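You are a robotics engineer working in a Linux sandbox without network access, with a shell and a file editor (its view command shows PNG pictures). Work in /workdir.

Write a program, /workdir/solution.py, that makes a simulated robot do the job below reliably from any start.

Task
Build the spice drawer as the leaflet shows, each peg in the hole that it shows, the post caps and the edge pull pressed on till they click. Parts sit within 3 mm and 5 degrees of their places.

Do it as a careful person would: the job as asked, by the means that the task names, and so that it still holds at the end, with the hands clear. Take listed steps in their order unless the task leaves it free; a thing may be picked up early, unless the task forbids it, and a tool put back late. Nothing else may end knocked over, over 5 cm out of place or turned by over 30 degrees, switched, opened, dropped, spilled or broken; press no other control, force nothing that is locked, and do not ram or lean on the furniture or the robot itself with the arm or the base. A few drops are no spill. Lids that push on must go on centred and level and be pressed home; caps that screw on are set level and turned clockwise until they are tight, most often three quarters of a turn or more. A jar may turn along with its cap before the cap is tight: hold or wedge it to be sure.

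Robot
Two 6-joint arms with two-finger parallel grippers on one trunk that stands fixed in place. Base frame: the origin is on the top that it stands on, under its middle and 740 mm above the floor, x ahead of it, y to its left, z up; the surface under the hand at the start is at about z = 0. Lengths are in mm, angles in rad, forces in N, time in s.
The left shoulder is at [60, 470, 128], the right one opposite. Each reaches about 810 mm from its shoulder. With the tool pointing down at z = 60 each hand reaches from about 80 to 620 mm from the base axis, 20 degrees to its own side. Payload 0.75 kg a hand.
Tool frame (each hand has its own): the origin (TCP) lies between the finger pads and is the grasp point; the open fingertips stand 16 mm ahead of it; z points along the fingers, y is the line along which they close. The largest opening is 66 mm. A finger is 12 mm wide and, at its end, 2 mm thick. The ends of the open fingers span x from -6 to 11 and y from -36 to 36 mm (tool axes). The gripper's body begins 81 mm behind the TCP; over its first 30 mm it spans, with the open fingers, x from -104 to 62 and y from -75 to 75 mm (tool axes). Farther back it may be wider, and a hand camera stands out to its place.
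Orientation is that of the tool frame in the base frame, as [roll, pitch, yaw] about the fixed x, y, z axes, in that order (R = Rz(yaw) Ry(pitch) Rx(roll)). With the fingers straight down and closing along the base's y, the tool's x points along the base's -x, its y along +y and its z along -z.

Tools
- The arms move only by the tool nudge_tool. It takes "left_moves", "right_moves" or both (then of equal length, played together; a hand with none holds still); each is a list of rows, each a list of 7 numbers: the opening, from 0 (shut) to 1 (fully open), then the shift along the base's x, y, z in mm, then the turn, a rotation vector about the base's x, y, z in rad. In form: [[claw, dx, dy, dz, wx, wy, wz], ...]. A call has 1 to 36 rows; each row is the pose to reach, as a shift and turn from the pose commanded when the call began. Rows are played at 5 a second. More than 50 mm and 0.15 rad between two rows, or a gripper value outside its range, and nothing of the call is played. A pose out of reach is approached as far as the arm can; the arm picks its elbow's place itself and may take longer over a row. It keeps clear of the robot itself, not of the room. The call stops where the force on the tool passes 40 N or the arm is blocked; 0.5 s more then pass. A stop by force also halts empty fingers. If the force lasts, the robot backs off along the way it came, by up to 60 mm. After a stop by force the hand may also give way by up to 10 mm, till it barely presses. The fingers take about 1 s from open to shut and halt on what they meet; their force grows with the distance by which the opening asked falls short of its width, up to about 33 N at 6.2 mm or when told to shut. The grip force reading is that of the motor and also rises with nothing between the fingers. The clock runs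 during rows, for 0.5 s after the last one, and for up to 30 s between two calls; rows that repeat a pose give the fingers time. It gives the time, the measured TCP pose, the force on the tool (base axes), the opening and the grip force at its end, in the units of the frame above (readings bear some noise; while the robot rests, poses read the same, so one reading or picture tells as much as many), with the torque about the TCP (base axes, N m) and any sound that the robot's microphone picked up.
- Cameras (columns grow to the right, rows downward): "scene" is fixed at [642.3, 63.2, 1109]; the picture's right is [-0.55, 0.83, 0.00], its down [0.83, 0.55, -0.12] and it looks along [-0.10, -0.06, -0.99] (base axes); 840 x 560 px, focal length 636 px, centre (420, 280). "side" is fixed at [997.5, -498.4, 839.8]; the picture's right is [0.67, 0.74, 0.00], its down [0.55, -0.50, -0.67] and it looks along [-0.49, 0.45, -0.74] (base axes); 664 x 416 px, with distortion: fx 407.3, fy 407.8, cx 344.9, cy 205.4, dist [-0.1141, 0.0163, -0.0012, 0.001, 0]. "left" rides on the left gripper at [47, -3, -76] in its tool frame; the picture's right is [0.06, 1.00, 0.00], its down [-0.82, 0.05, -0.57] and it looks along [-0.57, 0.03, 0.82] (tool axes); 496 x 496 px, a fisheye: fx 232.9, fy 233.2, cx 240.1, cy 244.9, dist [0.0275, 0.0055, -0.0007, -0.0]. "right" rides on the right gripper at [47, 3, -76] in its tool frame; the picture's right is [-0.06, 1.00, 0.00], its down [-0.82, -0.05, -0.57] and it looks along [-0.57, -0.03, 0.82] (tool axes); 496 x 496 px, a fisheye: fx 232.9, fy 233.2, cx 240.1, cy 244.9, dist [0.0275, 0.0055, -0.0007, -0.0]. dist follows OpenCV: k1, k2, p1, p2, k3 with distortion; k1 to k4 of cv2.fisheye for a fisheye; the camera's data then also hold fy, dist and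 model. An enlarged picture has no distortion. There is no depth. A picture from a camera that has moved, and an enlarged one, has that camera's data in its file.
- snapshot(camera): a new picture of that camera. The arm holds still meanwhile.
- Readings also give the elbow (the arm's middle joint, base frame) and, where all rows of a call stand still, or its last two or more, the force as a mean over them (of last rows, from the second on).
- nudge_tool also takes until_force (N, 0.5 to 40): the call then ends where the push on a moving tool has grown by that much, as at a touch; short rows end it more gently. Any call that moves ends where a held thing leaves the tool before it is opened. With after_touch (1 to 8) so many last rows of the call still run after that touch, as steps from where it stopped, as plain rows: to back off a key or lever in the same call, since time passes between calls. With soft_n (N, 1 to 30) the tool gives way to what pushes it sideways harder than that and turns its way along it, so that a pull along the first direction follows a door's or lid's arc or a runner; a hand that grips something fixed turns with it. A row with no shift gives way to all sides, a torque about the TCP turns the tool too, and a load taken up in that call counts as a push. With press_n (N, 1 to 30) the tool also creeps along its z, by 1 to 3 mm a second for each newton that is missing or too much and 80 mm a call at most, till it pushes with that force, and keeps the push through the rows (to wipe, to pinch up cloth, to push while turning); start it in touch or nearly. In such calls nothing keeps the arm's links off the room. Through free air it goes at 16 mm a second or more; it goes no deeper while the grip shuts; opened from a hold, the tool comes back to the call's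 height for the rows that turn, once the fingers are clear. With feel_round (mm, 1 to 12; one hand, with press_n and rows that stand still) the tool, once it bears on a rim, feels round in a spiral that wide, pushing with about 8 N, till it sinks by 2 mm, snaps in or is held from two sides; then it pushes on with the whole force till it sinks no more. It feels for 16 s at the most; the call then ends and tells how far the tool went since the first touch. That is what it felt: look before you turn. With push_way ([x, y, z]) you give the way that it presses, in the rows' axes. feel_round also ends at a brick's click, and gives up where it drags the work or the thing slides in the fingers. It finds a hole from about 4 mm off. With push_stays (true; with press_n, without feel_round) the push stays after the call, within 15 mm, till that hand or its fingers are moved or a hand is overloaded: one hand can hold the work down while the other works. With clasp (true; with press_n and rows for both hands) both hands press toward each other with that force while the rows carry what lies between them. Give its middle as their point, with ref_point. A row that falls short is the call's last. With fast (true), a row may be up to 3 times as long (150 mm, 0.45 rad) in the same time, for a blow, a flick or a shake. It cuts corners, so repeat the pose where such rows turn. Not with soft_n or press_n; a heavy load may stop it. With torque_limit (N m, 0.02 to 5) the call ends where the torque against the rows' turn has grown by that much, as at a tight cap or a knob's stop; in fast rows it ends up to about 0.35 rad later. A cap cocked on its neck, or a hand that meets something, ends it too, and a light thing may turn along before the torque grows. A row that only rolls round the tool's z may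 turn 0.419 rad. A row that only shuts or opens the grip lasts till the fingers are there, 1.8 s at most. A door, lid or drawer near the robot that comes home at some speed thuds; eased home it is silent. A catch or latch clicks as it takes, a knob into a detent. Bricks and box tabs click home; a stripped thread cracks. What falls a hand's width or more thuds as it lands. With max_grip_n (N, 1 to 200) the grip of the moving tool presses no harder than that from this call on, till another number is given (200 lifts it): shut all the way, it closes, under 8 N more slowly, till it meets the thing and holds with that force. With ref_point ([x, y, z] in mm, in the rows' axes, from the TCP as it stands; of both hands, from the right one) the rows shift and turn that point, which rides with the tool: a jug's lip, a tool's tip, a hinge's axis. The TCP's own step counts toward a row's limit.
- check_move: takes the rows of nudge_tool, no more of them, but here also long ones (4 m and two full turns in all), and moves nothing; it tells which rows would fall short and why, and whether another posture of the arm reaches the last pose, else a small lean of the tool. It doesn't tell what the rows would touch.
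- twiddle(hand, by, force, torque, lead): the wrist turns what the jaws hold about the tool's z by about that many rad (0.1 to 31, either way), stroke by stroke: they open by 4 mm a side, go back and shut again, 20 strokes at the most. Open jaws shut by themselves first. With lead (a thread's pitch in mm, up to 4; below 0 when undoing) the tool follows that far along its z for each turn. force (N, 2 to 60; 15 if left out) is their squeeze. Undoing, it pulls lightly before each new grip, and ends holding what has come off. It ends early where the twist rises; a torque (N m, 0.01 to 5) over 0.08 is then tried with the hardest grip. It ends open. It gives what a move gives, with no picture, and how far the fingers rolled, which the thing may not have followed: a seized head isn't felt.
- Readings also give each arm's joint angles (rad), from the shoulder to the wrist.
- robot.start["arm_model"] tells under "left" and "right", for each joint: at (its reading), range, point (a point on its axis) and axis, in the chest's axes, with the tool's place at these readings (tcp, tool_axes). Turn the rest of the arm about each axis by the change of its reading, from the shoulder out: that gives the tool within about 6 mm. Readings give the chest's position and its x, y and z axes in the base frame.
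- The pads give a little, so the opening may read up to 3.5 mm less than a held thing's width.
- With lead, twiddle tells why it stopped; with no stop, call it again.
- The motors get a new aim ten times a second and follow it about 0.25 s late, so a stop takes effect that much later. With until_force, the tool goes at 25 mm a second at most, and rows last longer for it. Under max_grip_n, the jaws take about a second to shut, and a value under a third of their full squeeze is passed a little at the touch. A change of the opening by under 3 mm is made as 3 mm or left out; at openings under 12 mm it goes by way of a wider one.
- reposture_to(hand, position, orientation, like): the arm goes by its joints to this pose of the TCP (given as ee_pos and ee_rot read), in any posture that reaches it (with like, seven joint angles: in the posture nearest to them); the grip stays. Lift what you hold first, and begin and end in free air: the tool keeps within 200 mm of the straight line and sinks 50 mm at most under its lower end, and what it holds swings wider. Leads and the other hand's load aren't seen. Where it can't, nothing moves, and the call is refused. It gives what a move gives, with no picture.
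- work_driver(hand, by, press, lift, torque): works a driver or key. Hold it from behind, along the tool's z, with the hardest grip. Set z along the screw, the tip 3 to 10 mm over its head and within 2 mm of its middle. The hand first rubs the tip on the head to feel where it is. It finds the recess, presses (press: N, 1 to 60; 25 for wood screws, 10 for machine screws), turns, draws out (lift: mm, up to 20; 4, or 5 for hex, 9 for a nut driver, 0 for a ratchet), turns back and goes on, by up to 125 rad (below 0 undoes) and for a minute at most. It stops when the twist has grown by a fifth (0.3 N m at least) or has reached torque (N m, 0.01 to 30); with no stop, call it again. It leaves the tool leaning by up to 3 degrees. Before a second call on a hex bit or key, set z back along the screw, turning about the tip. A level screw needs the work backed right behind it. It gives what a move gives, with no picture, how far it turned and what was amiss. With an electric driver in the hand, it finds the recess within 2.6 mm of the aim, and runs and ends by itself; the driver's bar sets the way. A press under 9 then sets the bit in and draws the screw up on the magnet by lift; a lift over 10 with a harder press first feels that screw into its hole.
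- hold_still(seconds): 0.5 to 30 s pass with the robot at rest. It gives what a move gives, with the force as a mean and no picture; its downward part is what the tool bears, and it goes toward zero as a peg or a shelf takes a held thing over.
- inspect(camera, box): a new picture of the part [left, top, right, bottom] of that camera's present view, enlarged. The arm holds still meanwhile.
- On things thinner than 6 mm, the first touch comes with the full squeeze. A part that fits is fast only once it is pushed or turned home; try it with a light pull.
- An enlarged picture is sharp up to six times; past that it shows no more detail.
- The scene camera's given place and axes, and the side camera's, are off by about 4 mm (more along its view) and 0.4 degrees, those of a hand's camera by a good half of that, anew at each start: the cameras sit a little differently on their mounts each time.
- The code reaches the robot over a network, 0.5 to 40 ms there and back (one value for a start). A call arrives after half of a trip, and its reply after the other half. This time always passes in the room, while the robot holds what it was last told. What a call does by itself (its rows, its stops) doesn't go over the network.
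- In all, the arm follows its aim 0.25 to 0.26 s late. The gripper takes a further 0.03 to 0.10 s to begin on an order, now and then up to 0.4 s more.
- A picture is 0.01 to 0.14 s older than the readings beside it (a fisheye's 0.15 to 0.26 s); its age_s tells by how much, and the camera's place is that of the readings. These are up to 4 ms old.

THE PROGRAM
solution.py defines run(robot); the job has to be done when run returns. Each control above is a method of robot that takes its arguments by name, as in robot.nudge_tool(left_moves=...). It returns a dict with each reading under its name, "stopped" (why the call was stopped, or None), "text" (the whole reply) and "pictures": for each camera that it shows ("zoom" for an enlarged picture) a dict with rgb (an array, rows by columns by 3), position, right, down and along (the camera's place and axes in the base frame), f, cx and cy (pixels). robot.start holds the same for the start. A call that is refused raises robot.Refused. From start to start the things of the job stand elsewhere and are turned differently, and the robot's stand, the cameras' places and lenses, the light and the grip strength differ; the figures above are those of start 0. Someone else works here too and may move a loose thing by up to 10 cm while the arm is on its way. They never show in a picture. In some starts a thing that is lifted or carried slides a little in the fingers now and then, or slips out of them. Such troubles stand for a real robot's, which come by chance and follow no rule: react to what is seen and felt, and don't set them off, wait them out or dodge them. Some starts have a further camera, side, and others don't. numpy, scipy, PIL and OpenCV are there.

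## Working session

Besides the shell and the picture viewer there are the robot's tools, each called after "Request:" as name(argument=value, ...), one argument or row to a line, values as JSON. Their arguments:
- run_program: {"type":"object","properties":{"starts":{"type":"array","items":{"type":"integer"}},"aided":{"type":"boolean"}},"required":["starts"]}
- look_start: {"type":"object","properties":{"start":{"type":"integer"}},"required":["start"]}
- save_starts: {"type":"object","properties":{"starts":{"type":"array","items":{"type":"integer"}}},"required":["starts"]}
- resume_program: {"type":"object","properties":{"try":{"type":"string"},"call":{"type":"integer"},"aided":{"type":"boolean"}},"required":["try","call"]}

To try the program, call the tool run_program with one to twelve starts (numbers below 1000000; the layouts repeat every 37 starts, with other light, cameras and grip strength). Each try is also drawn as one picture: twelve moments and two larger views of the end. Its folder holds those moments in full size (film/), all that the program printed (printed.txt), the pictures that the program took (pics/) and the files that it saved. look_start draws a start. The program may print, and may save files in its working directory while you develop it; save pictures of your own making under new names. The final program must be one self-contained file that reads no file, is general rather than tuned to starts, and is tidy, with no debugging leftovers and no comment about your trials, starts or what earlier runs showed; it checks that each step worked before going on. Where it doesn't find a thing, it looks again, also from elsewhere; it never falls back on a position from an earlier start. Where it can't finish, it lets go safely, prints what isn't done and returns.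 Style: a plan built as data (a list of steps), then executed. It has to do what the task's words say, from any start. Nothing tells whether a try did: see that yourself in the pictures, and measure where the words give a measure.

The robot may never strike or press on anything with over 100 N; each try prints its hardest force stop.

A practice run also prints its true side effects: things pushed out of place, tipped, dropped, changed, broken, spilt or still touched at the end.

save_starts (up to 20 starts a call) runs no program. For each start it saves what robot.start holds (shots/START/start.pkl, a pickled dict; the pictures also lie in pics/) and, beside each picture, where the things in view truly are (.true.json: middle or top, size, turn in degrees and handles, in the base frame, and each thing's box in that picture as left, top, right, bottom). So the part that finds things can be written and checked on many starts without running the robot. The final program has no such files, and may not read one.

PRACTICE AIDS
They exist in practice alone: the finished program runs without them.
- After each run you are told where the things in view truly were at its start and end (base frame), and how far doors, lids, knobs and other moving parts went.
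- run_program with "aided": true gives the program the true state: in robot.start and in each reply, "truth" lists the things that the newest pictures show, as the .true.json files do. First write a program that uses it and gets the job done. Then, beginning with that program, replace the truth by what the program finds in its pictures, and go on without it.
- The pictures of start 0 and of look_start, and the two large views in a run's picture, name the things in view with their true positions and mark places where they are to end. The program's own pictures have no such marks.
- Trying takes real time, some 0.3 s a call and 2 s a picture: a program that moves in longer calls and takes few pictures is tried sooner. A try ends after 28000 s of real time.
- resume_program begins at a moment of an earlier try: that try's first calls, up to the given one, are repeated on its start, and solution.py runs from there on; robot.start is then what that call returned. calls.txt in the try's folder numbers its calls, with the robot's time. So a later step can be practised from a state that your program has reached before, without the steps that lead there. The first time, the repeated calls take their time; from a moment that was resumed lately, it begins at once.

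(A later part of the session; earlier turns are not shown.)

```bash
cd /workdir && cat src/arm.py src/cell.py
```

```text
# ---------------------------------------------------------------- the arms

class Trouble(Exception):
    """A move or a check that didn't come out as it should."""


class NoWay(Trouble):
    """No arm can bring a part to its place as things stand."""


class Link:
    """The robot's controls, with the latest readings."""

    def __init__(self, robot):
        self.robot, self.now = robot, dict(robot.start)
        self.lenses = {camera: View(picture) for camera, picture in robot.start["pictures"].items()}

    def call(self, name, **arguments):
        try:
            reply = getattr(self.robot, name)(**arguments)
        except self.robot.Refused as refusal:
            raise Trouble(f"{name} was refused: {refusal}") from None
        self.now.update(reply)
        called(name, arguments, reply)  #dev
        return reply

    def picture(self, camera):
        return View(self.call("snapshot", camera=camera)["pictures"][camera])

    def close_up(self, camera, T, points, most=6.0):
        """An enlarged picture of the points, from the camera at T."""
        frame = self.lenses[camera].box_round(T, points, most)
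        return View(self.call("inspect", camera=camera, box=[int(round(b)) for b in frame])["pictures"]["zoom"])


class Arm:
    """One arm. Poses given to it are true ones: it learns how its readings err, and allows for its joints' sag and friction."""

    ERROR_SPREAD = np.r_[np.array([1.5, 1.0, 1.0, 3, 3, 4]) * DEG, 10, 10, 3, 0.4, 0.4, 0.6, np.full(3, 0.25 * DEG)]
    # In mrad: a joint's sag and friction, as a constant and for each metre of the hand's lever about it.
    SAG = np.array([[0, -6.6, 0, 0, 0, 0], [0, 55.6, 31.1, 132, 95, 0]])
    FRICTION = np.array([[5.2, 0, 7.8, 1.5, 1.4, 4.2], [0, 26.5, 0, 0, 0, 0]])
    STIFFNESS = np.array([43.0, 265.0, 227.0, 78.0, 37.0, 10.0]) * 1e3

    def __init__(self, link, hand):
        self.link, self.hand = link, hand
        self.mount = inv(self.read_pose()) @ link.lenses[hand].T
        self.error, self.sightings, self.bias = np.zeros(15), [], SAME
        self.aim, self.meant, self.aim_known = self.read_joints(), self.read_joints(), False
        self.trim, self.lead, self.push, self.claw = np.zeros(6), np.zeros(6), np.zeros(6), 1.0
        self.load, self.load_width = None, 0.0

    def reading(self, name):
        return self.link.now[f"{self.hand}_{name}"]

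    def read_pose(self):
        return pose(self.reading("ee_pos"), Rotation.from_euler("xyz", self.reading("ee_rot")).as_matrix())

    def read_joints(self):
        return joints(self.hand, self.read_pose())

    @property
    def width(self):
        return self.reading("width")

    @property
    def holds(self):
        return self.width > self.load_width - 4

    def modelled(self, read, error):
        return shifted(forward(self.hand, read + error[:6]), error[6:9])

    @property
    def T(self):
        """Where the tool truly is."""
        return self.bias @ self.modelled(self.read_joints(), self.error)

    @property
    def camera_in_tool(self):
        return self.mount @ small_pose(self.error[9:])

    @property
    def camera(self):
        return self.T @ self.camera_in_tool

    def joints_for(self, T):
        """What the joints read with the tool truly at T."""
        return joints(self.hand, shifted(inv(self.bias) @ T, -self.error[6:9])) - self.error[:6]

    def learn(self, camera, spread):
        """Takes in where the camera was seen to be, and fits the errors of the readings anew."""
        floor = np.diag(np.r_[0.5, 0.5, 0.5, np.full(3, 0.12 * DEG)] ** 2)
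        self.sightings.append((self.read_joints(), inv(camera), np.linalg.cholesky(np.linalg.inv(spread + floor)).T))
        read, back, weight = (np.array(column) for column in zip(*self.sightings))

        def misses(error):
            D = back @ self.modelled(read, error) @ self.mount @ small_pose(error[9:])
            return np.einsum("nij,nj->ni", weight, np.c_[D[:, :3, 3], turn_vector(D[:, :3, :3])])

        for _ in range(2):
            r = misses(self.error)
            J = np.stack([(misses(self.error + d) - r) * 1e3 for d in np.diag(self.ERROR_SPREAD * 1e-3)], -1)
            w = 1 / (1 + (r ** 2).sum(1) / 20) if len(r) > 4 else np.ones(len(r))
            H = np.einsum("n,nij,nik->jk", w, J, J) + np.eye(15)
            g = np.einsum("n,nij,ni->j", w, J, r) + self.error / self.ERROR_SPREAD
            self.error = self.error - np.linalg.solve(H, g) * self.ERROR_SPREAD

    def correct(self, camera):
        """Makes up, for moves nearby, what is left between the model and where the camera was seen to be."""
        self.bias = squared_up(camera @ inv(self.modelled(self.read_joints(), self.error) @ self.camera_in_tool))

    def levers(self, q, force, point):
        """The torque in each joint of a force at a point of the tool."""
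        return np.r_[force, np.cross(forward(self.hand, q)[:3, :3] @ point, force)] @ jacobian(self.hand, q)

    def slack(self, q):
        """How far weight pulls each joint past its aim, and how far friction lets it stand off from there."""
        lever = self.levers(q, -UP, (0, 0, -130)) / 1000
        sag = (self.SAG[0] + self.SAG[1] * lever) / 1000 + self.trim
        if self.load:
            shape = self.load.kind.shape
            sag += self.levers(q, -UP * shape.weight, apply(self.load.local, shape.middle)) / self.STIFFNESS
        return sag, (self.FRICTION[0] + self.FRICTION[1] * np.abs(lever)) / 1000

    def rows(self, aims):
        start, poses = forward(self.hand, self.aim), forward(self.hand, np.array(aims))
        return np.c_[np.full(len(poses), self.claw), poses[:, :3, 3] - start[:3, 3], turn_vector(poses[:, :3, :3] @ start[:3, :3].T)].tolist()

    def lose_aim(self):
        """After a stop the robot takes the place where the arm stands for its aim."""
        self.aim, self.push, self.aim_known = self.read_joints(), np.zeros(6), False
        self.stand()

    def renew_aim(self):
        """In free air, gives the arm an aim that is known again."""
        if not self.aim_known:
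            aim = self.read_joints() - self.slack(self.read_joints())[0]
            T = forward(self.hand, aim)
            self.link.call("reposture_to", hand=self.hand, position=T[:3, 3].tolist(),
                           orientation=Rotation.from_matrix(T[:3, :3]).as_euler("xyz").tolist())
            self.aim, self.aim_known = aim, True
            self.stand()

    def play(self, aims):
        return play(self.link, {self: aims})

    def aims_along(self, path, forces=(0, 0, 0), point=(0, 0, 0)):
        """Aims that lead each joint along the path by as much as friction holds it back, with a point of the tool pushing, eased in."""
        aims, before = [], self.push
        for i, (q, force) in enumerate(zip(path, np.broadcast_to(forces, (len(path), 3)))):
            sag, friction = self.slack(q)
            self.push = before + (self.levers(q, force, point) / self.STIFFNESS - before) * min(1, (i + 1) / min(4, len(path)))
            self.lead = np.clip(self.lead + 4 * (q - self.meant), -friction, friction)
            self.meant = q
            aims.append(np.clip(q + self.lead + self.push - sag, JOINT_LOW, JOINT_HIGH))
        return aims

    def line(self, poses, speed):
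        """Joint angles, a row apart, along straight lines from where the arm is meant to be through the poses."""
        way = [self.bias @ self.modelled(self.meant, self.error)]
        for goal in poses:
            start = way[-1]
            distance, angle = gap(start, goal)
            count = int(max(1, np.ceil(distance / speed), np.ceil(angle / min(0.12, speed / 150))))
            way += [blend(start, goal, (i + 1) / count) for i in range(count)]
        return self.joints_for(np.array(way[1:]))

    def glide(self, path):
        """Follows joint angles through free air, and trims the sag by where the arm comes to rest."""
        aims = self.aims_along(path)
        if not self.play(aims + aims[-1:]):
            raise Trouble(f"the {self.hand} arm met something")
        miss = self.read_joints() - self.meant
        missed(self, miss)  #dev
        self.trim = 0.9 * self.trim + 0.2 * np.clip(miss, -0.01, 0.01)
        self.stand()

    def stand(self):
        """Takes the place where the arm stands for the one that is meant."""
        self.meant = self.read_joints()
        sag, friction = self.slack(self.meant)
        self.lead = np.clip(self.aim - self.push + sag - self.meant, -friction, friction)

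    def go(self, *poses, speed=25.0):
        self.glide(self.line(poses, speed))

    def swing(self, *postures):
        """Goes through the joint angles, straight in joint space and easing at each."""
        path = [self.meant]
        for q in postures:
            count = int(np.abs((q - path[-1]) * [1, 1, 0.8, 0.6, 0.6, 0.6]).max() / 0.06) + 3
            path += list(path[-1] + (q - path[-1]) * (1 - np.cos(np.linspace(0, np.pi, count + 1)[1:, None])) / 2)
        self.glide(path[1:])

    def bear(self, poses, force, point, speed=3.0):
        """Goes through poses with a point of the tool pushing by a force; says whether it ran to the end."""
        path = list(self.line(poses, speed))
        return self.play(self.aims_along(path + path[-1:] * max(1, 4 - len(path)), force, point))

    def give(self, point):
        """The matrix that tells how far a point of the tool gives to a force."""
        J = np.array([self.levers(self.meant, axis, point) for axis in np.eye(3)])
        return J / self.STIFFNESS @ J.T

    def slack_aims(self):
        """Aims that take the strain off the arm where it stands."""
        self.stand()
        self.lead = np.zeros(6)
        return self.aims_along([self.meant] * 4)

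    def relax(self):
        self.play(self.slack_aims())

    def grip(self, width, rows=1):
        self.claw = min(1.0, width / 66)
        self.play([self.aim] * rows)


def play(link, aims):
    """Sends the arms' joint aims together, a row for each and more where they lie far apart; says whether all were played."""
    arms, steps = list(aims), []
    way = np.array([[arm.aim, *aims[arm]] for arm in arms]).transpose(1, 0, 2)
    for last, aim in zip(way, way[1:]):
        distance, angle = np.max([gap(forward(arm.hand, a), forward(arm.hand, b)) for arm, a, b in zip(arms, last, aim)], 0)
        steps += list(np.linspace(last, aim, int(max(distance / 42, angle / 0.13)) + 2)[1:])
    for first in range(0, len(steps), 36):
        batch = dict(zip(arms, np.transpose(steps[first:first + 36], (1, 0, 2))))
        stopped = link.call("nudge_tool", **{arm.hand + "_moves": arm.rows(batch[arm]) for arm in arms})["stopped"]
        for arm in arms:
            arm.aim = batch[arm][-1]
            if stopped:
                arm.lose_aim()
        if stopped:
            return False
    return True


# ---------------------------------------------------------------- the robot among its things

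TABLE = Blocks.of(box(-300, 1000, -1000, 1000, -100, 0))
ROBOT_FRAME = Blocks.of([box(-80, 90, -70, 70, 0, 1200), box(-80, 170, -330, 330, 0, 90)]
                        + [square(half, 0, top, 60, 470 * side) for side in (-1, 1) for half, top in ((112, 45), (60, 70))])
PARKED = {hand: joints(hand, tool_pose((300, 500 * side, 320), 0, 0.1)) for hand, side in SIDE.items()}
STANDING, LEANING = (4, 4, 0.4, 1.0, 0.3, 3), (3, 3, 0.4, 2, 2, 3)
HELD, SHIFTED = (1.2, 0.8, 2, 0.8, 2, 0.8), (12, 1, 12, 2, 20, 2)
CAMERA_OFF = offset_grid((3, 3), (3, 3), 0, (2.5, 0.5), (2.5, 0.5), (1, 1))
SEEN, WELL_SEEN = 0.45, 0.7


class Thing:
    """A part or a fixture. Its pose is kept in the frame of the thing or arm that holds it."""

    def __init__(self, kind, T, holder=None):
        self.kind, self.fitted = kind, False
        self.put(T, holder)

    def put(self, T, holder=None):
        self.holder, self.local = holder, squared_up(T if holder is None else inv(holder.T) @ T)

    @property
    def T(self):
        return self.local if self.holder is None else self.holder.T @ self.local

    @property
    def corners(self):
        return apply(self.T, self.kind.shape.corners)

    @property
    def pivot(self):
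        """The frame in which it is apt to shift: between the pads if held, else under its middle, with z as upright as may be."""
        if isinstance(self.holder, Arm):
            return inv(self.local) @ PAD_MIDDLE @ rot_y(np.arctan2(*self.holder.T[2, [0, 2]]))
        return SAME if self.T[2, 2] > 0.9 else inv(self.T) @ pose(apply(self.T, self.kind.shape.middle))


class Cell:
    """The arms, the cameras, and what is known of the things on the table."""

    def __init__(self, robot):
        self.link = Link(robot)
        self.arms = {hand: Arm(self.link, hand) for hand in SIDE}
        self.scene = self.link.lenses["scene"].T
        self.things, self.places, self.board, self.home, self.wood, self.last_views = [], [], None, None, {}, []
        self.random = np.random.default_rng(0)

    def add(self, kind, T, holder=None):
        self.things.append(Thing(kind, T, holder))
        return self.things[-1]

    @property
    def drawer(self):
        """The drawer bottom and all that is fitted to it."""
        return [t for t in self.things if t is self.board or t.fitted]

    @property
    def fixtures(self):
        return [t for t in self.things if t.kind in (BOTTOM_KIND, TRAY_KIND, RACK_KIND)]

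    def loose(self, kind):
        return [t for t in self.things if t.kind is kind and not t.fitted]

    def lacks(self, kind):
        return sum(t.kind is kind for t in self.things) < STOCK.count(kind)

    def level(self, point, inset=0.0):
        """The height of the top under a point."""
        for fixture in self.fixtures:
            low, high = fixture.kind.shape.boxes[0]
            if (np.abs(apply(inv(fixture.T), point) - (low + high) / 2) < (high - low) / 2 - inset)[:2].all():
                return fixture.T[2, 3]
        return 0.0

    # ---- keeping clear

    def obstacles(self, *but):
        standing = [t for t in self.things if t not in but and not isinstance(t.holder, Arm)]
        return Blocks.joined([TABLE, ROBOT_FRAME] + [t.kind.shape.blocks.at(t.T, t.kind.margin) for t in standing])

    @staticmethod
    def bulk(arm, read):
        """The arm's links, hand and load with the joints at these readings."""
        tools = arm.modelled(read, arm.error)
        parts = [link_blocks(arm.hand, read + arm.error[:6]).at(SAME), hand_blocks(max(arm.width, 66 * arm.claw), margin=2).at(tools)]
        return Blocks.joined(parts + ([arm.load.kind.shape.blocks.at(tools @ arm.load.local)] if arm.load else []))

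    def travel(self, arm, goal):
        """Takes an arm to a tool pose, or to joint readings, by a way that keeps clear of everything."""
        arm.renew_aim()
        arm.stand()
        arm.bias = SAME
        start, goal = arm.meant, goal if goal.ndim == 1 else arm.joints_for(goal)
        other = self.arms[OTHER[arm.hand]]
        fixed = Blocks.joined([self.obstacles(), self.bulk(other, other.read_joints())])
        ends = self.bulk(arm, np.array([start, goal]))
        tight = ends.clearance(fixed, 30.0)

        def shortfall(vias):
            stops = [start, *vias, goal]
            path = np.vstack([np.linspace(a, b, int(np.abs(b - a).max() / 0.04) + 2) for a, b in zip(stops, stops[1:])])
            if (path[:, 4] < min(0.25, start[4], goal[4])).any() or (path < JOINT_LOW).any() or (path > JOINT_HIGH).any():
                return np.inf
            away = norm(forward(arm.hand, path)[:, None, :3, 3] - forward(arm.hand, np.array([start, goal]))[:, :3, 3])
            wanted = np.minimum(22, (tight - 3 + 0.12 * away).min(1))
            return (wanted - self.bulk(arm, path).clearance(fixed, 22.0)).max()

        best = (np.inf, [])
        for vias in self.detours(arm, start, goal):
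            best = min(best, (shortfall(vias), vias), key=lambda way: way[0])
            if best[0] <= 0:
                break
        if best[0] > 0: log('  travel', arm.hand[0], goal, 'vias', len(best[1]), 'short %.1f' % best[0], tight)  #dev
        if best[0] > 6:
            raise Trouble(f"no clear way for the {arm.hand} arm")
        arm.swing(*best[1], goal)

    def travel_near(self, arm, poses):
        """Travels to the first of the tool poses that is within reach and well clear, or else to the clearest."""
        arm.bias = SAME
        read = arm.joints_for(np.array(poses))
        room = self.bulk(arm, read).clearance(self.obstacles(), 15.0)
        self.travel(arm, read[np.argmax(room - 100 * np.isinf(awkwardness(read + arm.error[:6])))])

    def detours(self, arm, start, goal):
        """Lists of postures to pass on the way, the shortest first."""
        def raised(q, height):
            up = arm.joints_for(shifted(arm.modelled(q, arm.error), UP * height))
            return up if np.isfinite(awkwardness(up)) else q - [0, height / norm(forward(arm.hand, q)[:2, 3] - SHOULDER[arm.hand][:2]), 0, 0, 0, 0]

        for first, last in sorted(itertools.product((0, 50, 100, 170), repeat=2), key=sum):
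            yield [raised(q, height) for q, height in ((start, first), (goal, last)) if height]
        for _ in range(150):
            first, last = self.random.choice((0, 30, 80, 150), 2)
            middle = start + (goal - start) * self.random.uniform(0.2, 0.8, 6) + self.random.normal([0, -0.3, 0.1, 0, 0, 0], 0.25)
            yield [raised(start, first), middle, raised(goal, last)]

    def back_off(self, arm):
        """Takes a hand straight out from among things: upward, or if empty along its fingers where that is clearer."""
        arm.stand()
        ways = []
        for way in [UP] + ([] if arm.load else [-arm.T[:3, 2]]):
            poses = shifted(arm.T, np.arange(0, 125, 8)[:, None] * way)
            read = arm.joints_for(poses)
            room = self.bulk(arm, read).clearance(self.obstacles(), 8.0)
            last = np.argmax(room - 100 * (read[:, 2] < min(0.45, read[0, 2])))
            ways.append((room[1:last + 1].min(initial=8.0), last, poses[last]))
        _, last, T = max(ways, key=lambda way: way[0])
        if last:
            arm.go(T, speed=6)

    def park(self, *arms):
        for arm in arms or self.arms.values():
            if np.abs(arm.read_joints() - PARKED[arm.hand]).max() > 0.1:
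                self.travel(arm, PARKED[arm.hand])

    # ---- looking

    def eye(self, camera):
        return self.scene if camera == "scene" else self.arms[camera].camera

    def sight(self, views, camera, free, used=(), arm=None):
        """Sets up a fit of the free things (each with its spread), helped by the used ones; all else only hides."""
        bodies = {}
        for thing in self.things:
            riding = arm is not None and thing.holder is arm
            T = inv(arm.camera_in_tool) @ thing.local if riding else thing.T
            bodies[thing] = Body(thing.kind.shape, T, free.get(thing), thing in free or thing in used, thing.pivot, riding)
        robot = []
        for a in self.arms.values():
            hand = Shape(finger_boxes(a.width + 1) + HAND_BODY[:1 if a is arm else None], spacing=1e3)
            robot.append(Body(hand, inv(a.camera_in_tool) if a is arm else a.T, used=False, riding=a is arm))
            if a is not arm:
                robot += [Body(shape, T, used=False) for shape, T in zip(LINKS, link_poses(a.hand, a.read_joints() + a.error[:6]))]
        return Sight(views, camera, list(bodies.values()) + robot), bodies

    def from_above(self, free):
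        """Fits things in a close-up from the scene camera; gives their bodies, and leaves it to the caller to believe them."""
        view = self.link.close_up("scene", self.scene, np.vstack([t.corners for t in free]))
        sight, bodies = self.sight([view], Body(None, self.scene), free)
        sight.refine((10, 6, 3, 2))
        shown('above', sight, bodies, free)  #dev
        return bodies

    def from_hand(self, arm, free, used, points, searches=()):
        """Fits things, and the camera itself if there are fixtures to go by, in pictures from a hand; gives their bodies."""
        self.last_views = [self.link.picture(arm.hand), self.link.close_up(arm.hand, arm.camera, points, 3.0)]
        dump(self, arm, self.last_views, free, used, searches)  #dev
        bodies = self.fit_views(arm, self.last_views, free, used, searches)
        for group in ([t for t in used if t not in free], [t for t in used if t is self.board]):
            scores, counts = np.array([(bodies[t].score, bodies[t].count) for t in group]).reshape(-1, 2).T
            if counts.sum() > 80 and scores @ counts < SEEN * counts.sum():
                raise Trouble("things aren't where they were")
        return bodies

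    def fit_views(self, arm, views, free, used, searches):
        camera = Body(None, arm.camera, (2.5, 2.5, 2.5, 1, 1, 1) if used else None)
        sight, bodies = self.sight(views, camera, free, used, arm)
        starts = [b.T.copy() for b in [camera] + sight.bodies if b.sigma is not None]
        if used:
            scenery = [b for b in bodies.values() if b.used and not b.riding]
            sight.only(camera, scenery, sight.search(camera, CAMERA_OFF, views[0], scenery, keep=3))
        for thing, offsets in searches:
            body = bodies[thing]
            sight.only(body, [body], sight.search(body, offsets, views[0], [body], slack=1 if body.riding else 2, keep=4))
        sight.refine((4, 2), starts)
        bodies[arm] = camera
        shown('hand ' + arm.hand, sight, bodies, free)  #dev
        return bodies

    @staticmethod
    def believe(bodies, things, arm=None):
        """Takes over fitted poses: first the camera's, if an arm is given, then those of the things."""
        if arm is not None and bodies[arm].sigma is not None:
            arm.correct(bodies[arm].T)
        for thing in things:
            thing.put(arm.camera @ bodies[thing].T if bodies[thing].riding else bodies[thing].T, thing.holder)
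```

```bash
cd /workdir && cat src/carry.py src/main.py src/devhooks.py exp/run.py
```

```text
# ---------------------------------------------------------------- picking up, passing and carrying

NEARBY = offset_grid((6, 1), (6, 1), (4, 2), 0, 0, (2, 2))
SLID = offset_grid((5, 1), (1, 1), (5, 1), 0, (7.5, 1.5), 0)
SLID_FAR = offset_grid((24, 1.5), 0, (24, 1.5), 0, (45, 1.5), 0)


def arrive(arm, T, start, tolerance):
    """Comes slowly from start to a tool pose, and once more with its miss made up if that is too large."""
    aim = T
    for _ in range(3):
        arm.go(shifted(start, aim[:3, 3] - T[:3, 3]), speed=12)
        arm.go(aim, speed=5)
        miss = arm.T[:3, 3] - T[:3, 3]
        if (np.abs(miss @ T[:3, :3]) < tolerance).all():
            return
        aim = shifted(aim, -0.5 * miss)


def close_on(arm, part, grip):
    """Shuts the fingers on a part, whose faces then lie flat on the pads."""
    arm.grip(0, rows=2)
    log('  closed', arm.hand[0], arm.width, 'off', vec(inv(arm.T) @ part.T @ grip.G), 'F', arm.reading('grasp_force'))  #dev
    if not -4 < arm.width - grip.width < 2.5:
        arm.grip(grip.width + PICK_SPREAD)
        arm.stand()
        arm.go(arm.T @ at(0, 0, -STAND_OFF), speed=8)
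        raise Trouble(f"the fingers didn't close on the {part.kind.name}")
    arm.stand()
    part.put(arm.T @ small_pose(as_vector(inv(arm.T) @ part.T @ grip.G) * (1, 0, 1, 0, 1, 0)) @ inv(grip.G), arm)
    arm.load, arm.load_width = part, grip.width


def check_hold(arm):
    if not arm.holds:
        raise Trouble(f"the {arm.load.kind.name} slipped out of the fingers")


def reach_for(cell, part, grip):
    """Brings the open fingers round a part."""
    arm = cell.arms[grip.hand]
    arm.grip(grip.width + PICK_SPREAD)
    near = part.T @ grip.G @ at(0, 0, -STAND_OFF)
    cell.travel_near(arm, [near @ at(0, 0, -40), shifted(near, 40 * UP), shifted(near @ at(0, 0, -15), 15 * UP), near])
    for look in range(2):
        bodies = cell.from_hand(arm, {part: LEANING if part.kind in (PEG_KIND, POST_KIND) else STANDING}, cell.fixtures, around((part.T @ grip.G)[:3, 3], 35), [(part, NEARBY)] if look == 0 else ())
        if bodies[part].score < SEEN:
            cell.things.remove(part)
            raise Trouble(f"the {part.kind.name} isn't where it was")
        cell.believe(bodies, [part], arm)
        if look == 0:
            if part.kind in RIBBED_KINDS and turn_about_if_wrong(cell, part, arm.hand, cell.last_views):
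                raise Trouble(f"the {part.kind.name} stands the other way round")
            arm.go(part.T @ grip.G @ at(0, 0, -STAND_OFF), speed=12)
    arrive(arm, part.T @ grip.G, part.T @ grip.G @ at(0, 0, -20), (2.0, 2.5, 2.0))


def pick_up(cell, part, grip):
    arm = cell.arms[grip.hand]
    reach_for(cell, part, grip)
    close_on(arm, part, grip)
    arm.go(shifted(arm.T, UP * LIFT), speed=6)
    look_at_load(cell, arm)
    cell.back_off(arm)


def look_at_load(cell, arm, used=(), points=None):
    """Measures how the part lies in the fingers, and where the hand is among the used things."""
    part = arm.load
    for search in (SLID, SLID_FAR):
        check_hold(arm)
        bodies = cell.from_hand(arm, {part: HELD if search is SLID else SHIFTED}, used, around(arm.T[:3, 3], 30) if points is None else points, [(part, search)])
        if bodies[part].score > SEEN:
            return cell.believe(bodies, [part], arm)
    raise Trouble(f"the {part.kind.name} can't be made out in the fingers")


def pass_over(cell, part, meeting, grip):
    giver, taker = part.holder, cell.arms[grip.hand]
    cell.travel(giver, meeting @ inv(part.local))
    look_at_load(cell, giver)
    taker.grip(grip.width + PASS_SPREAD)
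    near = part.T @ grip.G @ at(0, 0, -STAND_OFF)
    cell.travel_near(taker, [near @ at(0, 0, -35), near @ at(0, 0, -15), near])
    for back in (STAND_OFF, 25):
        bodies = cell.from_hand(taker, {part: (5, 5, 5, 2, 2, 2)}, (), around((part.T @ grip.G)[:3, 3], 35),
                                [(part, offset_grid((8, 1), (8, 1), (8, 1), 0, 0, 0))] if back == STAND_OFF else ())
        check_hold(giver)
        if bodies[part].score < SEEN:
            raise Trouble(f"the {part.kind.name} can't be made out for the hand-over")
        taker.bias = squared_up(part.T @ inv(bodies[part].T) @ taker.bias)
        if back == STAND_OFF:
            taker.go(part.T @ grip.G @ at(0, 0, -STAND_OFF + 8), speed=12)
    arrive(taker, part.T @ grip.G, part.T @ grip.G @ at(0, 0, -20), (1.5, 2.5, 1.5))
    close_on(taker, part, grip)
    giver.load = None
    giver.relax()
    giver.grip(giver.load_width + RELEASE_SPREAD, rows=2)
    giver.stand()
    giver.go(giver.T @ at(0, 0, -STAND_OFF - 15), speed=10)
    check_hold(taker)
    cell.park(giver)


def find_route(cell, step):
    """A part for the step, be it in a hand or at rest, and the way for it to the hand that can fit it."""
    kind, obstacles, ends = step.kind, cell.obstacles(), {}
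    for hand in SIDE:
        ends[hand] = grips_at(hand, kind, cell.board.T @ step.release, step.rise, RELEASE_SPREAD, obstacles, kind.blindness())
        ends[hand].cost += step.strain(hand, cell.board.T, ends[hand].G)
    for arm in cell.arms.values():
        if arm.load:
            cost = step.costs(cell, arm).min()
            grip = Grips(arm.hand, inv(arm.load.local)[None], np.array([arm.load_width]), np.zeros(1))
            return arm.load, best_route(kind, [Route(cost, [grip[0]], [])], {arm.hand: grip}, ends, obstacles)
    best = None, Route(np.inf, [], [])
    for most in (1, 3):
        for part in cell.loose(kind):
            best = min(best, (part, route_from_rest(kind, part.T, ends, cell.obstacles(part), most)), key=lambda way: way[1].cost)
            if best[1].cost < 1:
                break
        if np.isfinite(best[1].cost):
            break
    return best


def fetch(cell, step):
    """Gets a part for the step into the hand that can fit it; gives that arm."""
    if not cell.loose(step.kind):
        seek(cell, step.kind, find_part)
    part, route = find_route(cell, step)
    if np.isinf(route.cost):
        raise NoWay(f"there is no way to get a {step.kind.name} to its place")
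    log(' route %.1f' % route.cost, part.T[:3, 3], [(g.hand[0], g.G[:3, 3], 'h%.0f p%.2f r%d' % (np.arctan2(g.G[1, 2], g.G[0, 2]) / DEG, np.arccos(-g.G[2, 2]), g.G[2, 0] > 0)) for g in route.grips])  #dev
    if not isinstance(part.holder, Arm):
        pick_up(cell, part, route.grips[0])
    for meeting, grip in zip(route.meetings, route.grips[1:]):
        pass_over(cell, part, meeting, grip)
    return part.holder


def set_down(cell, arm):
    """Lays what a hand holds on a free spot of the table, as flat as it can, and lets go of it."""
    part = arm.load
    grid = np.meshgrid(np.arange(200, 651, 50), SIDE[arm.hand] * np.arange(100, 551, 50), np.arange(-150, 181, 30) * DEG)
    x, y, yaw = (a.ravel() for a in grid)
    poses = np.concatenate([pose(np.c_[x, y, 0 * x]) @ rot_z(yaw) @ rest for rest in part.kind.rests + [pose(R=part.T[:3, :3])]])
    poses[:, 2, 3] -= (poses[:, 2, :3] @ part.kind.shape.corners.T).min(1) + poses[:, 2, 3]
    cost = access_cost(arm.hand, poses @ inv(part.local), arm.load_width, LIFT, RELEASE_SPREAD, cell.obstacles())
    room = part.kind.shape.blocks.at(shifted(poses, UP * 20)).clearance(cell.obstacles(), 20.0)
    room = np.minimum(room, part.kind.shape.blocks.at(poses).clearance(Blocks.joined([t.kind.shape.blocks.at(t.T) for t in cell.things if t is not part]), 20.0))
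    T = poses[np.argmin(np.minimum(cost, 1e3) + 1e3 * (room < 15) + np.linspace(0, 5, len(poses)))]
    cell.travel(arm, shifted(T, UP * LIFT) @ inv(part.local))
    arm.bear([T @ inv(part.local)], -UP, (0, 0, 0), speed=4)
    release(arm, T)


def release(arm, T, holder=None):
    """Opens the fingers on a part that rests at T, and draws them back."""
    arm.relax()
    arm.load.put(T, holder)
    arm.load = None
    arm.grip(arm.load_width + RELEASE_SPREAD, rows=2)
    arm.go(arm.T @ at(0, 0, -STAND_OFF), speed=7)


# ---------------------------------------------------------------- the job

ATTEMPTS = 6


@dataclass
class Slide:
    """A step that slides the drawer, if need be, to where the steps ahead can best be done."""
    ahead: list
    done: bool = False

    def __str__(self):
        return "the drawer within reach"

    def do(self, cell):
        bring_within_reach(cell, self.ahead)
        self.done = True


def plan(holes):
    """The leaflet's steps; places are in the frame of the drawer bottom, with x to its front."""
    corners = [at(108, -128), at(108, 128, 0, 90), at(-108, -128, 0, -90), at(-108, 128, 0, 180)]
    uprights = [Step(PEG_KIND, at(x, y), push_in, (12,)) for x, y in holes] + [Step(POST_KIND, corner, push_in, (14,)) for corner in corners]
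    rest = [Step(RIBBED_KIND, at(0, -128), slide_in, (80,)),
            Step(PLAIN_KIND, at(0, 128), slide_in, (80,)),
            Step(FRONT_KIND, at(108, 0, 0, 90), slide_in, (80,)),
            Step(BACK_KIND, at(-108, 0, 0, -90), slide_in, (80,)),
            Step(LONG_KIND, at(-2.5, 0, 0, 180), slide_in, (70, 52), drop=10),
            *[Step(SHORT_KIND, at(x, -64, 0, 90), slide_in, (70, 53), drop=10) for x in (-35, 35)],
            *[Step(CAP_KIND, shifted(corner, UP * POST_HEIGHT), cap_on, (8,), dip=10 * DEG) for corner in corners],
            Step(PULL_KIND, at(108, 0, NOTCH_HEIGHT), pull_on, (10,), dip=5 * DEG)]
    return uprights + [Slide(rest)] + rest


def take_stock(cell):
    """Finds everything on the table and calibrates the arms; gives the holes for the pegs."""
    clear_the_view(cell)
    cell.board = seek(cell, BOTTOM_KIND, find_board)
    seek(cell, LEAFLET_KIND, find_leaflet)
    seek(cell, RACK_KIND, find_holder, RACK_TOP, IN_RACK, 3)
    seek(cell, TRAY_KIND, find_holder, TRAY_TOP, ON_TRAY, 8)
    look_round(cell)
    for arm in cell.arms.values():
        insist(cell, calibrate, arm)
    for kind in STOCK:
        if cell.lacks(kind):
            seek(cell, kind, find_part)
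    return seek(cell, LEAFLET_KIND, read_leaflet)


def withdraw(cell):
    """Takes the strain off the arms and brings them out of the way, with what they still hold."""
    for arm in cell.arms.values():
        arm.relax()
        if arm.load and not arm.holds:
            cell.things.remove(arm.load)
            arm.load = None
        if not arm.load and arm.width > 66 * arm.claw + 2:
            arm.grip(arm.width + RELEASE_SPREAD, rows=2)
        cell.back_off(arm)
    cell.park()


def insist(cell, action, *more):
    """Tries an action till it works, taking stock anew after each trouble."""
    for attempt in range(1, ATTEMPTS + 1):
        try:
            if attempt > 1:
                withdraw(cell)
                look_round(cell)
            return action(cell, *more)
        except Trouble as trouble:
            log('TROUBLE', trouble, 'call', CALLS[0])  #dev
            if attempt == ATTEMPTS:
                raise
            print(f"Trying again, as {trouble}.")


def carry_out(cell, step, steps):
    try:
        step.do(cell)
    except NoWay:
        let_go(cell)
        bring_within_reach(cell, [s for s in steps if isinstance(s, Step)])
        raise


def let_go(cell):
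    withdraw(cell)
    for arm in cell.arms.values():
        if arm.load:
            set_down(cell, arm)
    cell.park()


def run(robot):
    cell, steps = Cell(robot), None
    try:
        steps = plan(take_stock(cell))
        for step in steps:
            insist(cell, carry_out, step, steps)
    except Trouble as trouble:
        print(f"Stopped, as {trouble}.")
        try:
            let_go(cell)
        except Trouble as more:
            print(f"The hands couldn't be cleared, as {more}.")
    undone = ["the whole drawer"] if steps is None else [str(step) for step in steps if not step.done]
    print("Not done: " + "; ".join(undone) if undone else "The spice drawer is built.")

import pickle, os, time, traceback
np.set_printoptions(precision=1, suppress=True, linewidth=220)
LOG=open(os.environ.get('DEVLOG','log.txt'),'w'); T0=time.time(); CALLS=[0]; SHOT=[0]; PICDIR=os.environ.get('DEVPIC','seen'); os.makedirs(PICDIR,exist_ok=True)
TRUTH=[]
def log(*a): print(*a,file=LOG,flush=True)
def vec(T): d=as_vector(T); return np.r_[d[:3],d[3:]/DEG]
def called(name,arguments,reply):
    CALLS[0]+=1
    if reply.get('truth'): TRUTH[:]=reply['truth']
    extra=[l[:260] for l in reply['text'].split('\n') if l.strip() and not l.startswith(('left_','right_','time','chest','Picture','picture'))]
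    if name not in('snapshot','inspect') and (reply.get('stopped') or any(k in reply['text'] for k in('ound','click','thud'))): log('   !',CALLS[0],name,extra)
def overlay(sight,view,scale=1):
    im=np.ascontiguousarray((255*(view.rgb[...,::-1]/255.)**.7).astype(np.uint8))
    if scale!=1: im=cv2.resize(im,None,fx=scale,fy=scale,interpolation=cv2.INTER_CUBIC)
    for b in sight.bodies:
        if not b.used: continue
        P,D=sight.outline(b,view,6/scale)
        if not len(P): continue
        _,uv,n=sight.normals(b,view,P,D); pl,st=sight.steps(view,uv,n,3)
        for p,o in zip(uv,((st>FAINT*1.5)&(np.abs(pl)<1.3)).any(1)):
            q=np.round((p+.5)*scale-.5).astype(int); im[q[1]:q[1]+2,q[0]:q[0]+2]=(0,255,0) if o else (255,0,255)
    return im
def shown(tag,sight,bodies,free):
    SHOT[0]+=1; ims=[overlay(sight,v,1 if v.width>600 else 1.3) for v in sight.views]
    cv2.imwrite('%s/%03d.jpg'%(PICDIR,SHOT[0]),np.hstack(ims),[1,85])
    txt=[]
    for t,b in bodies.items():
        if isinstance(t,Arm):
            if b.sigma is not None: txt.append('cam %s'%vec(inv(t.camera)@b.T))
        elif b.used and t is None: txt.append('%.2f/%d %s'%(b.score,b.count,vec(b.T)))
        elif b.used and b.count:
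            s='%s %.2f/%d'%(t.kind.name.split()[0],b.score,b.count)
            if t not in free and t.kind is not BOTTOM_KIND and (b.score>.4 or b.count<40): continue
            if t in free:
                before=inv(t.holder.camera_in_tool)@t.local if b.riding else t.T; s+=' %s'%vec(inv(before@b.pivot)@b.T@b.pivot)
                W=(sight.camera.T@b.T) if b.riding else b.T; s+=truly(t,W)
            txt.append(s)
    log('  #%d'%SHOT[0],tag,*txt)
KINDS={k.name:k for k in list(globals().values()) if isinstance(k,Kind)}
ARM_KEYS='mount error sightings bias aim meant aim_known trim push lead claw load_width'.split()
def snapshot_state(cell):
    def ref(h): return None if h is None else h.hand if isinstance(h,Arm) else cell.things.index(h)
    return dict(things=[(t.kind.name,t.local,ref(t.holder),t.fitted) for t in cell.things],board=ref(cell.board),scene=cell.scene,wood=cell.wood,places=[(k.name,T) for k,T in cell.places],home=cell.home,calls=CALLS[0],
        now={k:v for k,v in cell.link.now.items() if k not in('pictures','text','arm_model','truth')},
        lenses={k:dict(v.__dict__,cache={},rgb=None) for k,v in cell.link.lenses.items()},
        arms={h:dict({k:getattr(a,k) for k in ARM_KEYS},load=ref(a.load)) for h,a in cell.arms.items()})
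def checkpoint(cell,tag,**extra):
    pickle.dump(dict(snapshot_state(cell),extra=extra),open('cp_%s.pkl'%tag,'wb'))
    log('== checkpoint',tag,'call',CALLS[0],'robot time',cell.link.now['time'],'real %.0f'%(time.time()-T0),'cpu %.0f'%time.process_time())
def dump(cell,arm,views,free,used,searches):
    if os.environ.get('DEVLOG'): return
    import hashlib; ix=cell.things.index
    pickle.dump(dict(snapshot_state(cell),hand=arm.hand,views=[dict(v.__dict__,cache={},rgb=hashlib.md5(np.ascontiguousarray(v.rgb).tobytes()).hexdigest()) for v in views],
        free={ix(t):s for t,s in free.items()},used=[ix(t) for t in used],searches=[(ix(t),np.abs(o).max(0)) for t,o in searches]),open('%s/%03d.pkl'%(PICDIR,SHOT[0]+1),'wb'))
def restore(robot,path):
    d=pickle.load(open(path,'rb')); cell=Cell.__new__(Cell); L=cell.link=Link.__new__(Link); L.robot=robot; L.now=dict(robot.start if robot else d['now']); L.lenses={}
    for k,v in d['lenses'].items(): L.lenses[k]=View.__new__(View); L.lenses[k].__dict__.update(v)
    cell.arms={h:Arm(L,h) for h in SIDE}; cell.scene,cell.wood,cell.random=d['scene'],d['wood'],np.random.default_rng(0); CALLS[0]=d['calls']
    cell.things=[Thing(KINDS[k],T) for k,T,_,_ in d['things']]
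    def ref(h): return None if h is None else cell.arms[h] if isinstance(h,str) else cell.things[h]
    for t,(_,_,h,f) in zip(cell.things,d['things']): t.holder,t.fitted=ref(h),f
    for h,a in cell.arms.items(): a.__dict__.update(d['arms'][h]); a.load=ref(a.load)
    cell.board=ref(d['board']); cell.places=[(KINDS[k],T) for k,T in d.get('places',[])]; cell.home=d.get('home',cell.board.T); cell.last_views=[]
    if not isinstance(cell.wood,dict): cell.wood={'scene':cell.wood}
    return cell,d.get('extra',d)
MISSES=[]
def missed(arm,miss):
    d=(jacobian(arm.hand,arm.meant)@miss)[:3]; MISSES.append((arm.hand,arm.load.kind.name if arm.load else '',arm.meant,miss,arm.trim,d))
    if norm(d)>3.5: log('   miss',arm.hand[0],d,(miss*1e3).round())
def truly(t,W):
    same=[x for x in TRUTH if t.kind.name in x['name']]
    if not same: return ''
    m=apply(W,t.kind.shape.middle); x=min(same,key=lambda x:norm(x['centre']-m))
    return ' err%s'%(m-x['centre'])

def run(robot):
    try:
        if RESUME: cell,extra=restore(robot,RESUME); holes,first=extra['holes'],extra['next']
        else:
            cell=Cell(robot); holes=take_stock(cell); first=0; checkpoint(cell,'00',holes=holes,next=0)
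            log('holes',holes); log('things',*[(t.kind.name,apply(t.T,t.kind.shape.middle)) for t in cell.things if t.kind in (PEG_KIND,FRONT_KIND)])
        steps=plan(holes)
        for step in steps[:first]:
            if isinstance(step,Step): step.part=min([t for t in cell.things if t.kind is step.kind and t.fitted],key=lambda t:gap(t.local,step.place)[0])
            else: step.done=True
        for i,step in list(enumerate(steps))[first:LAST]:
            log('STEP',i,step)
            insist(cell,carry_out,step,steps)
            checkpoint(cell,'%02d'%(i+1),holes=holes,next=i+1)
    except Exception: log(traceback.format_exc()); print(traceback.format_exc()[-300:])
    pickle.dump(MISSES,open('misses.pkl','wb'))
```

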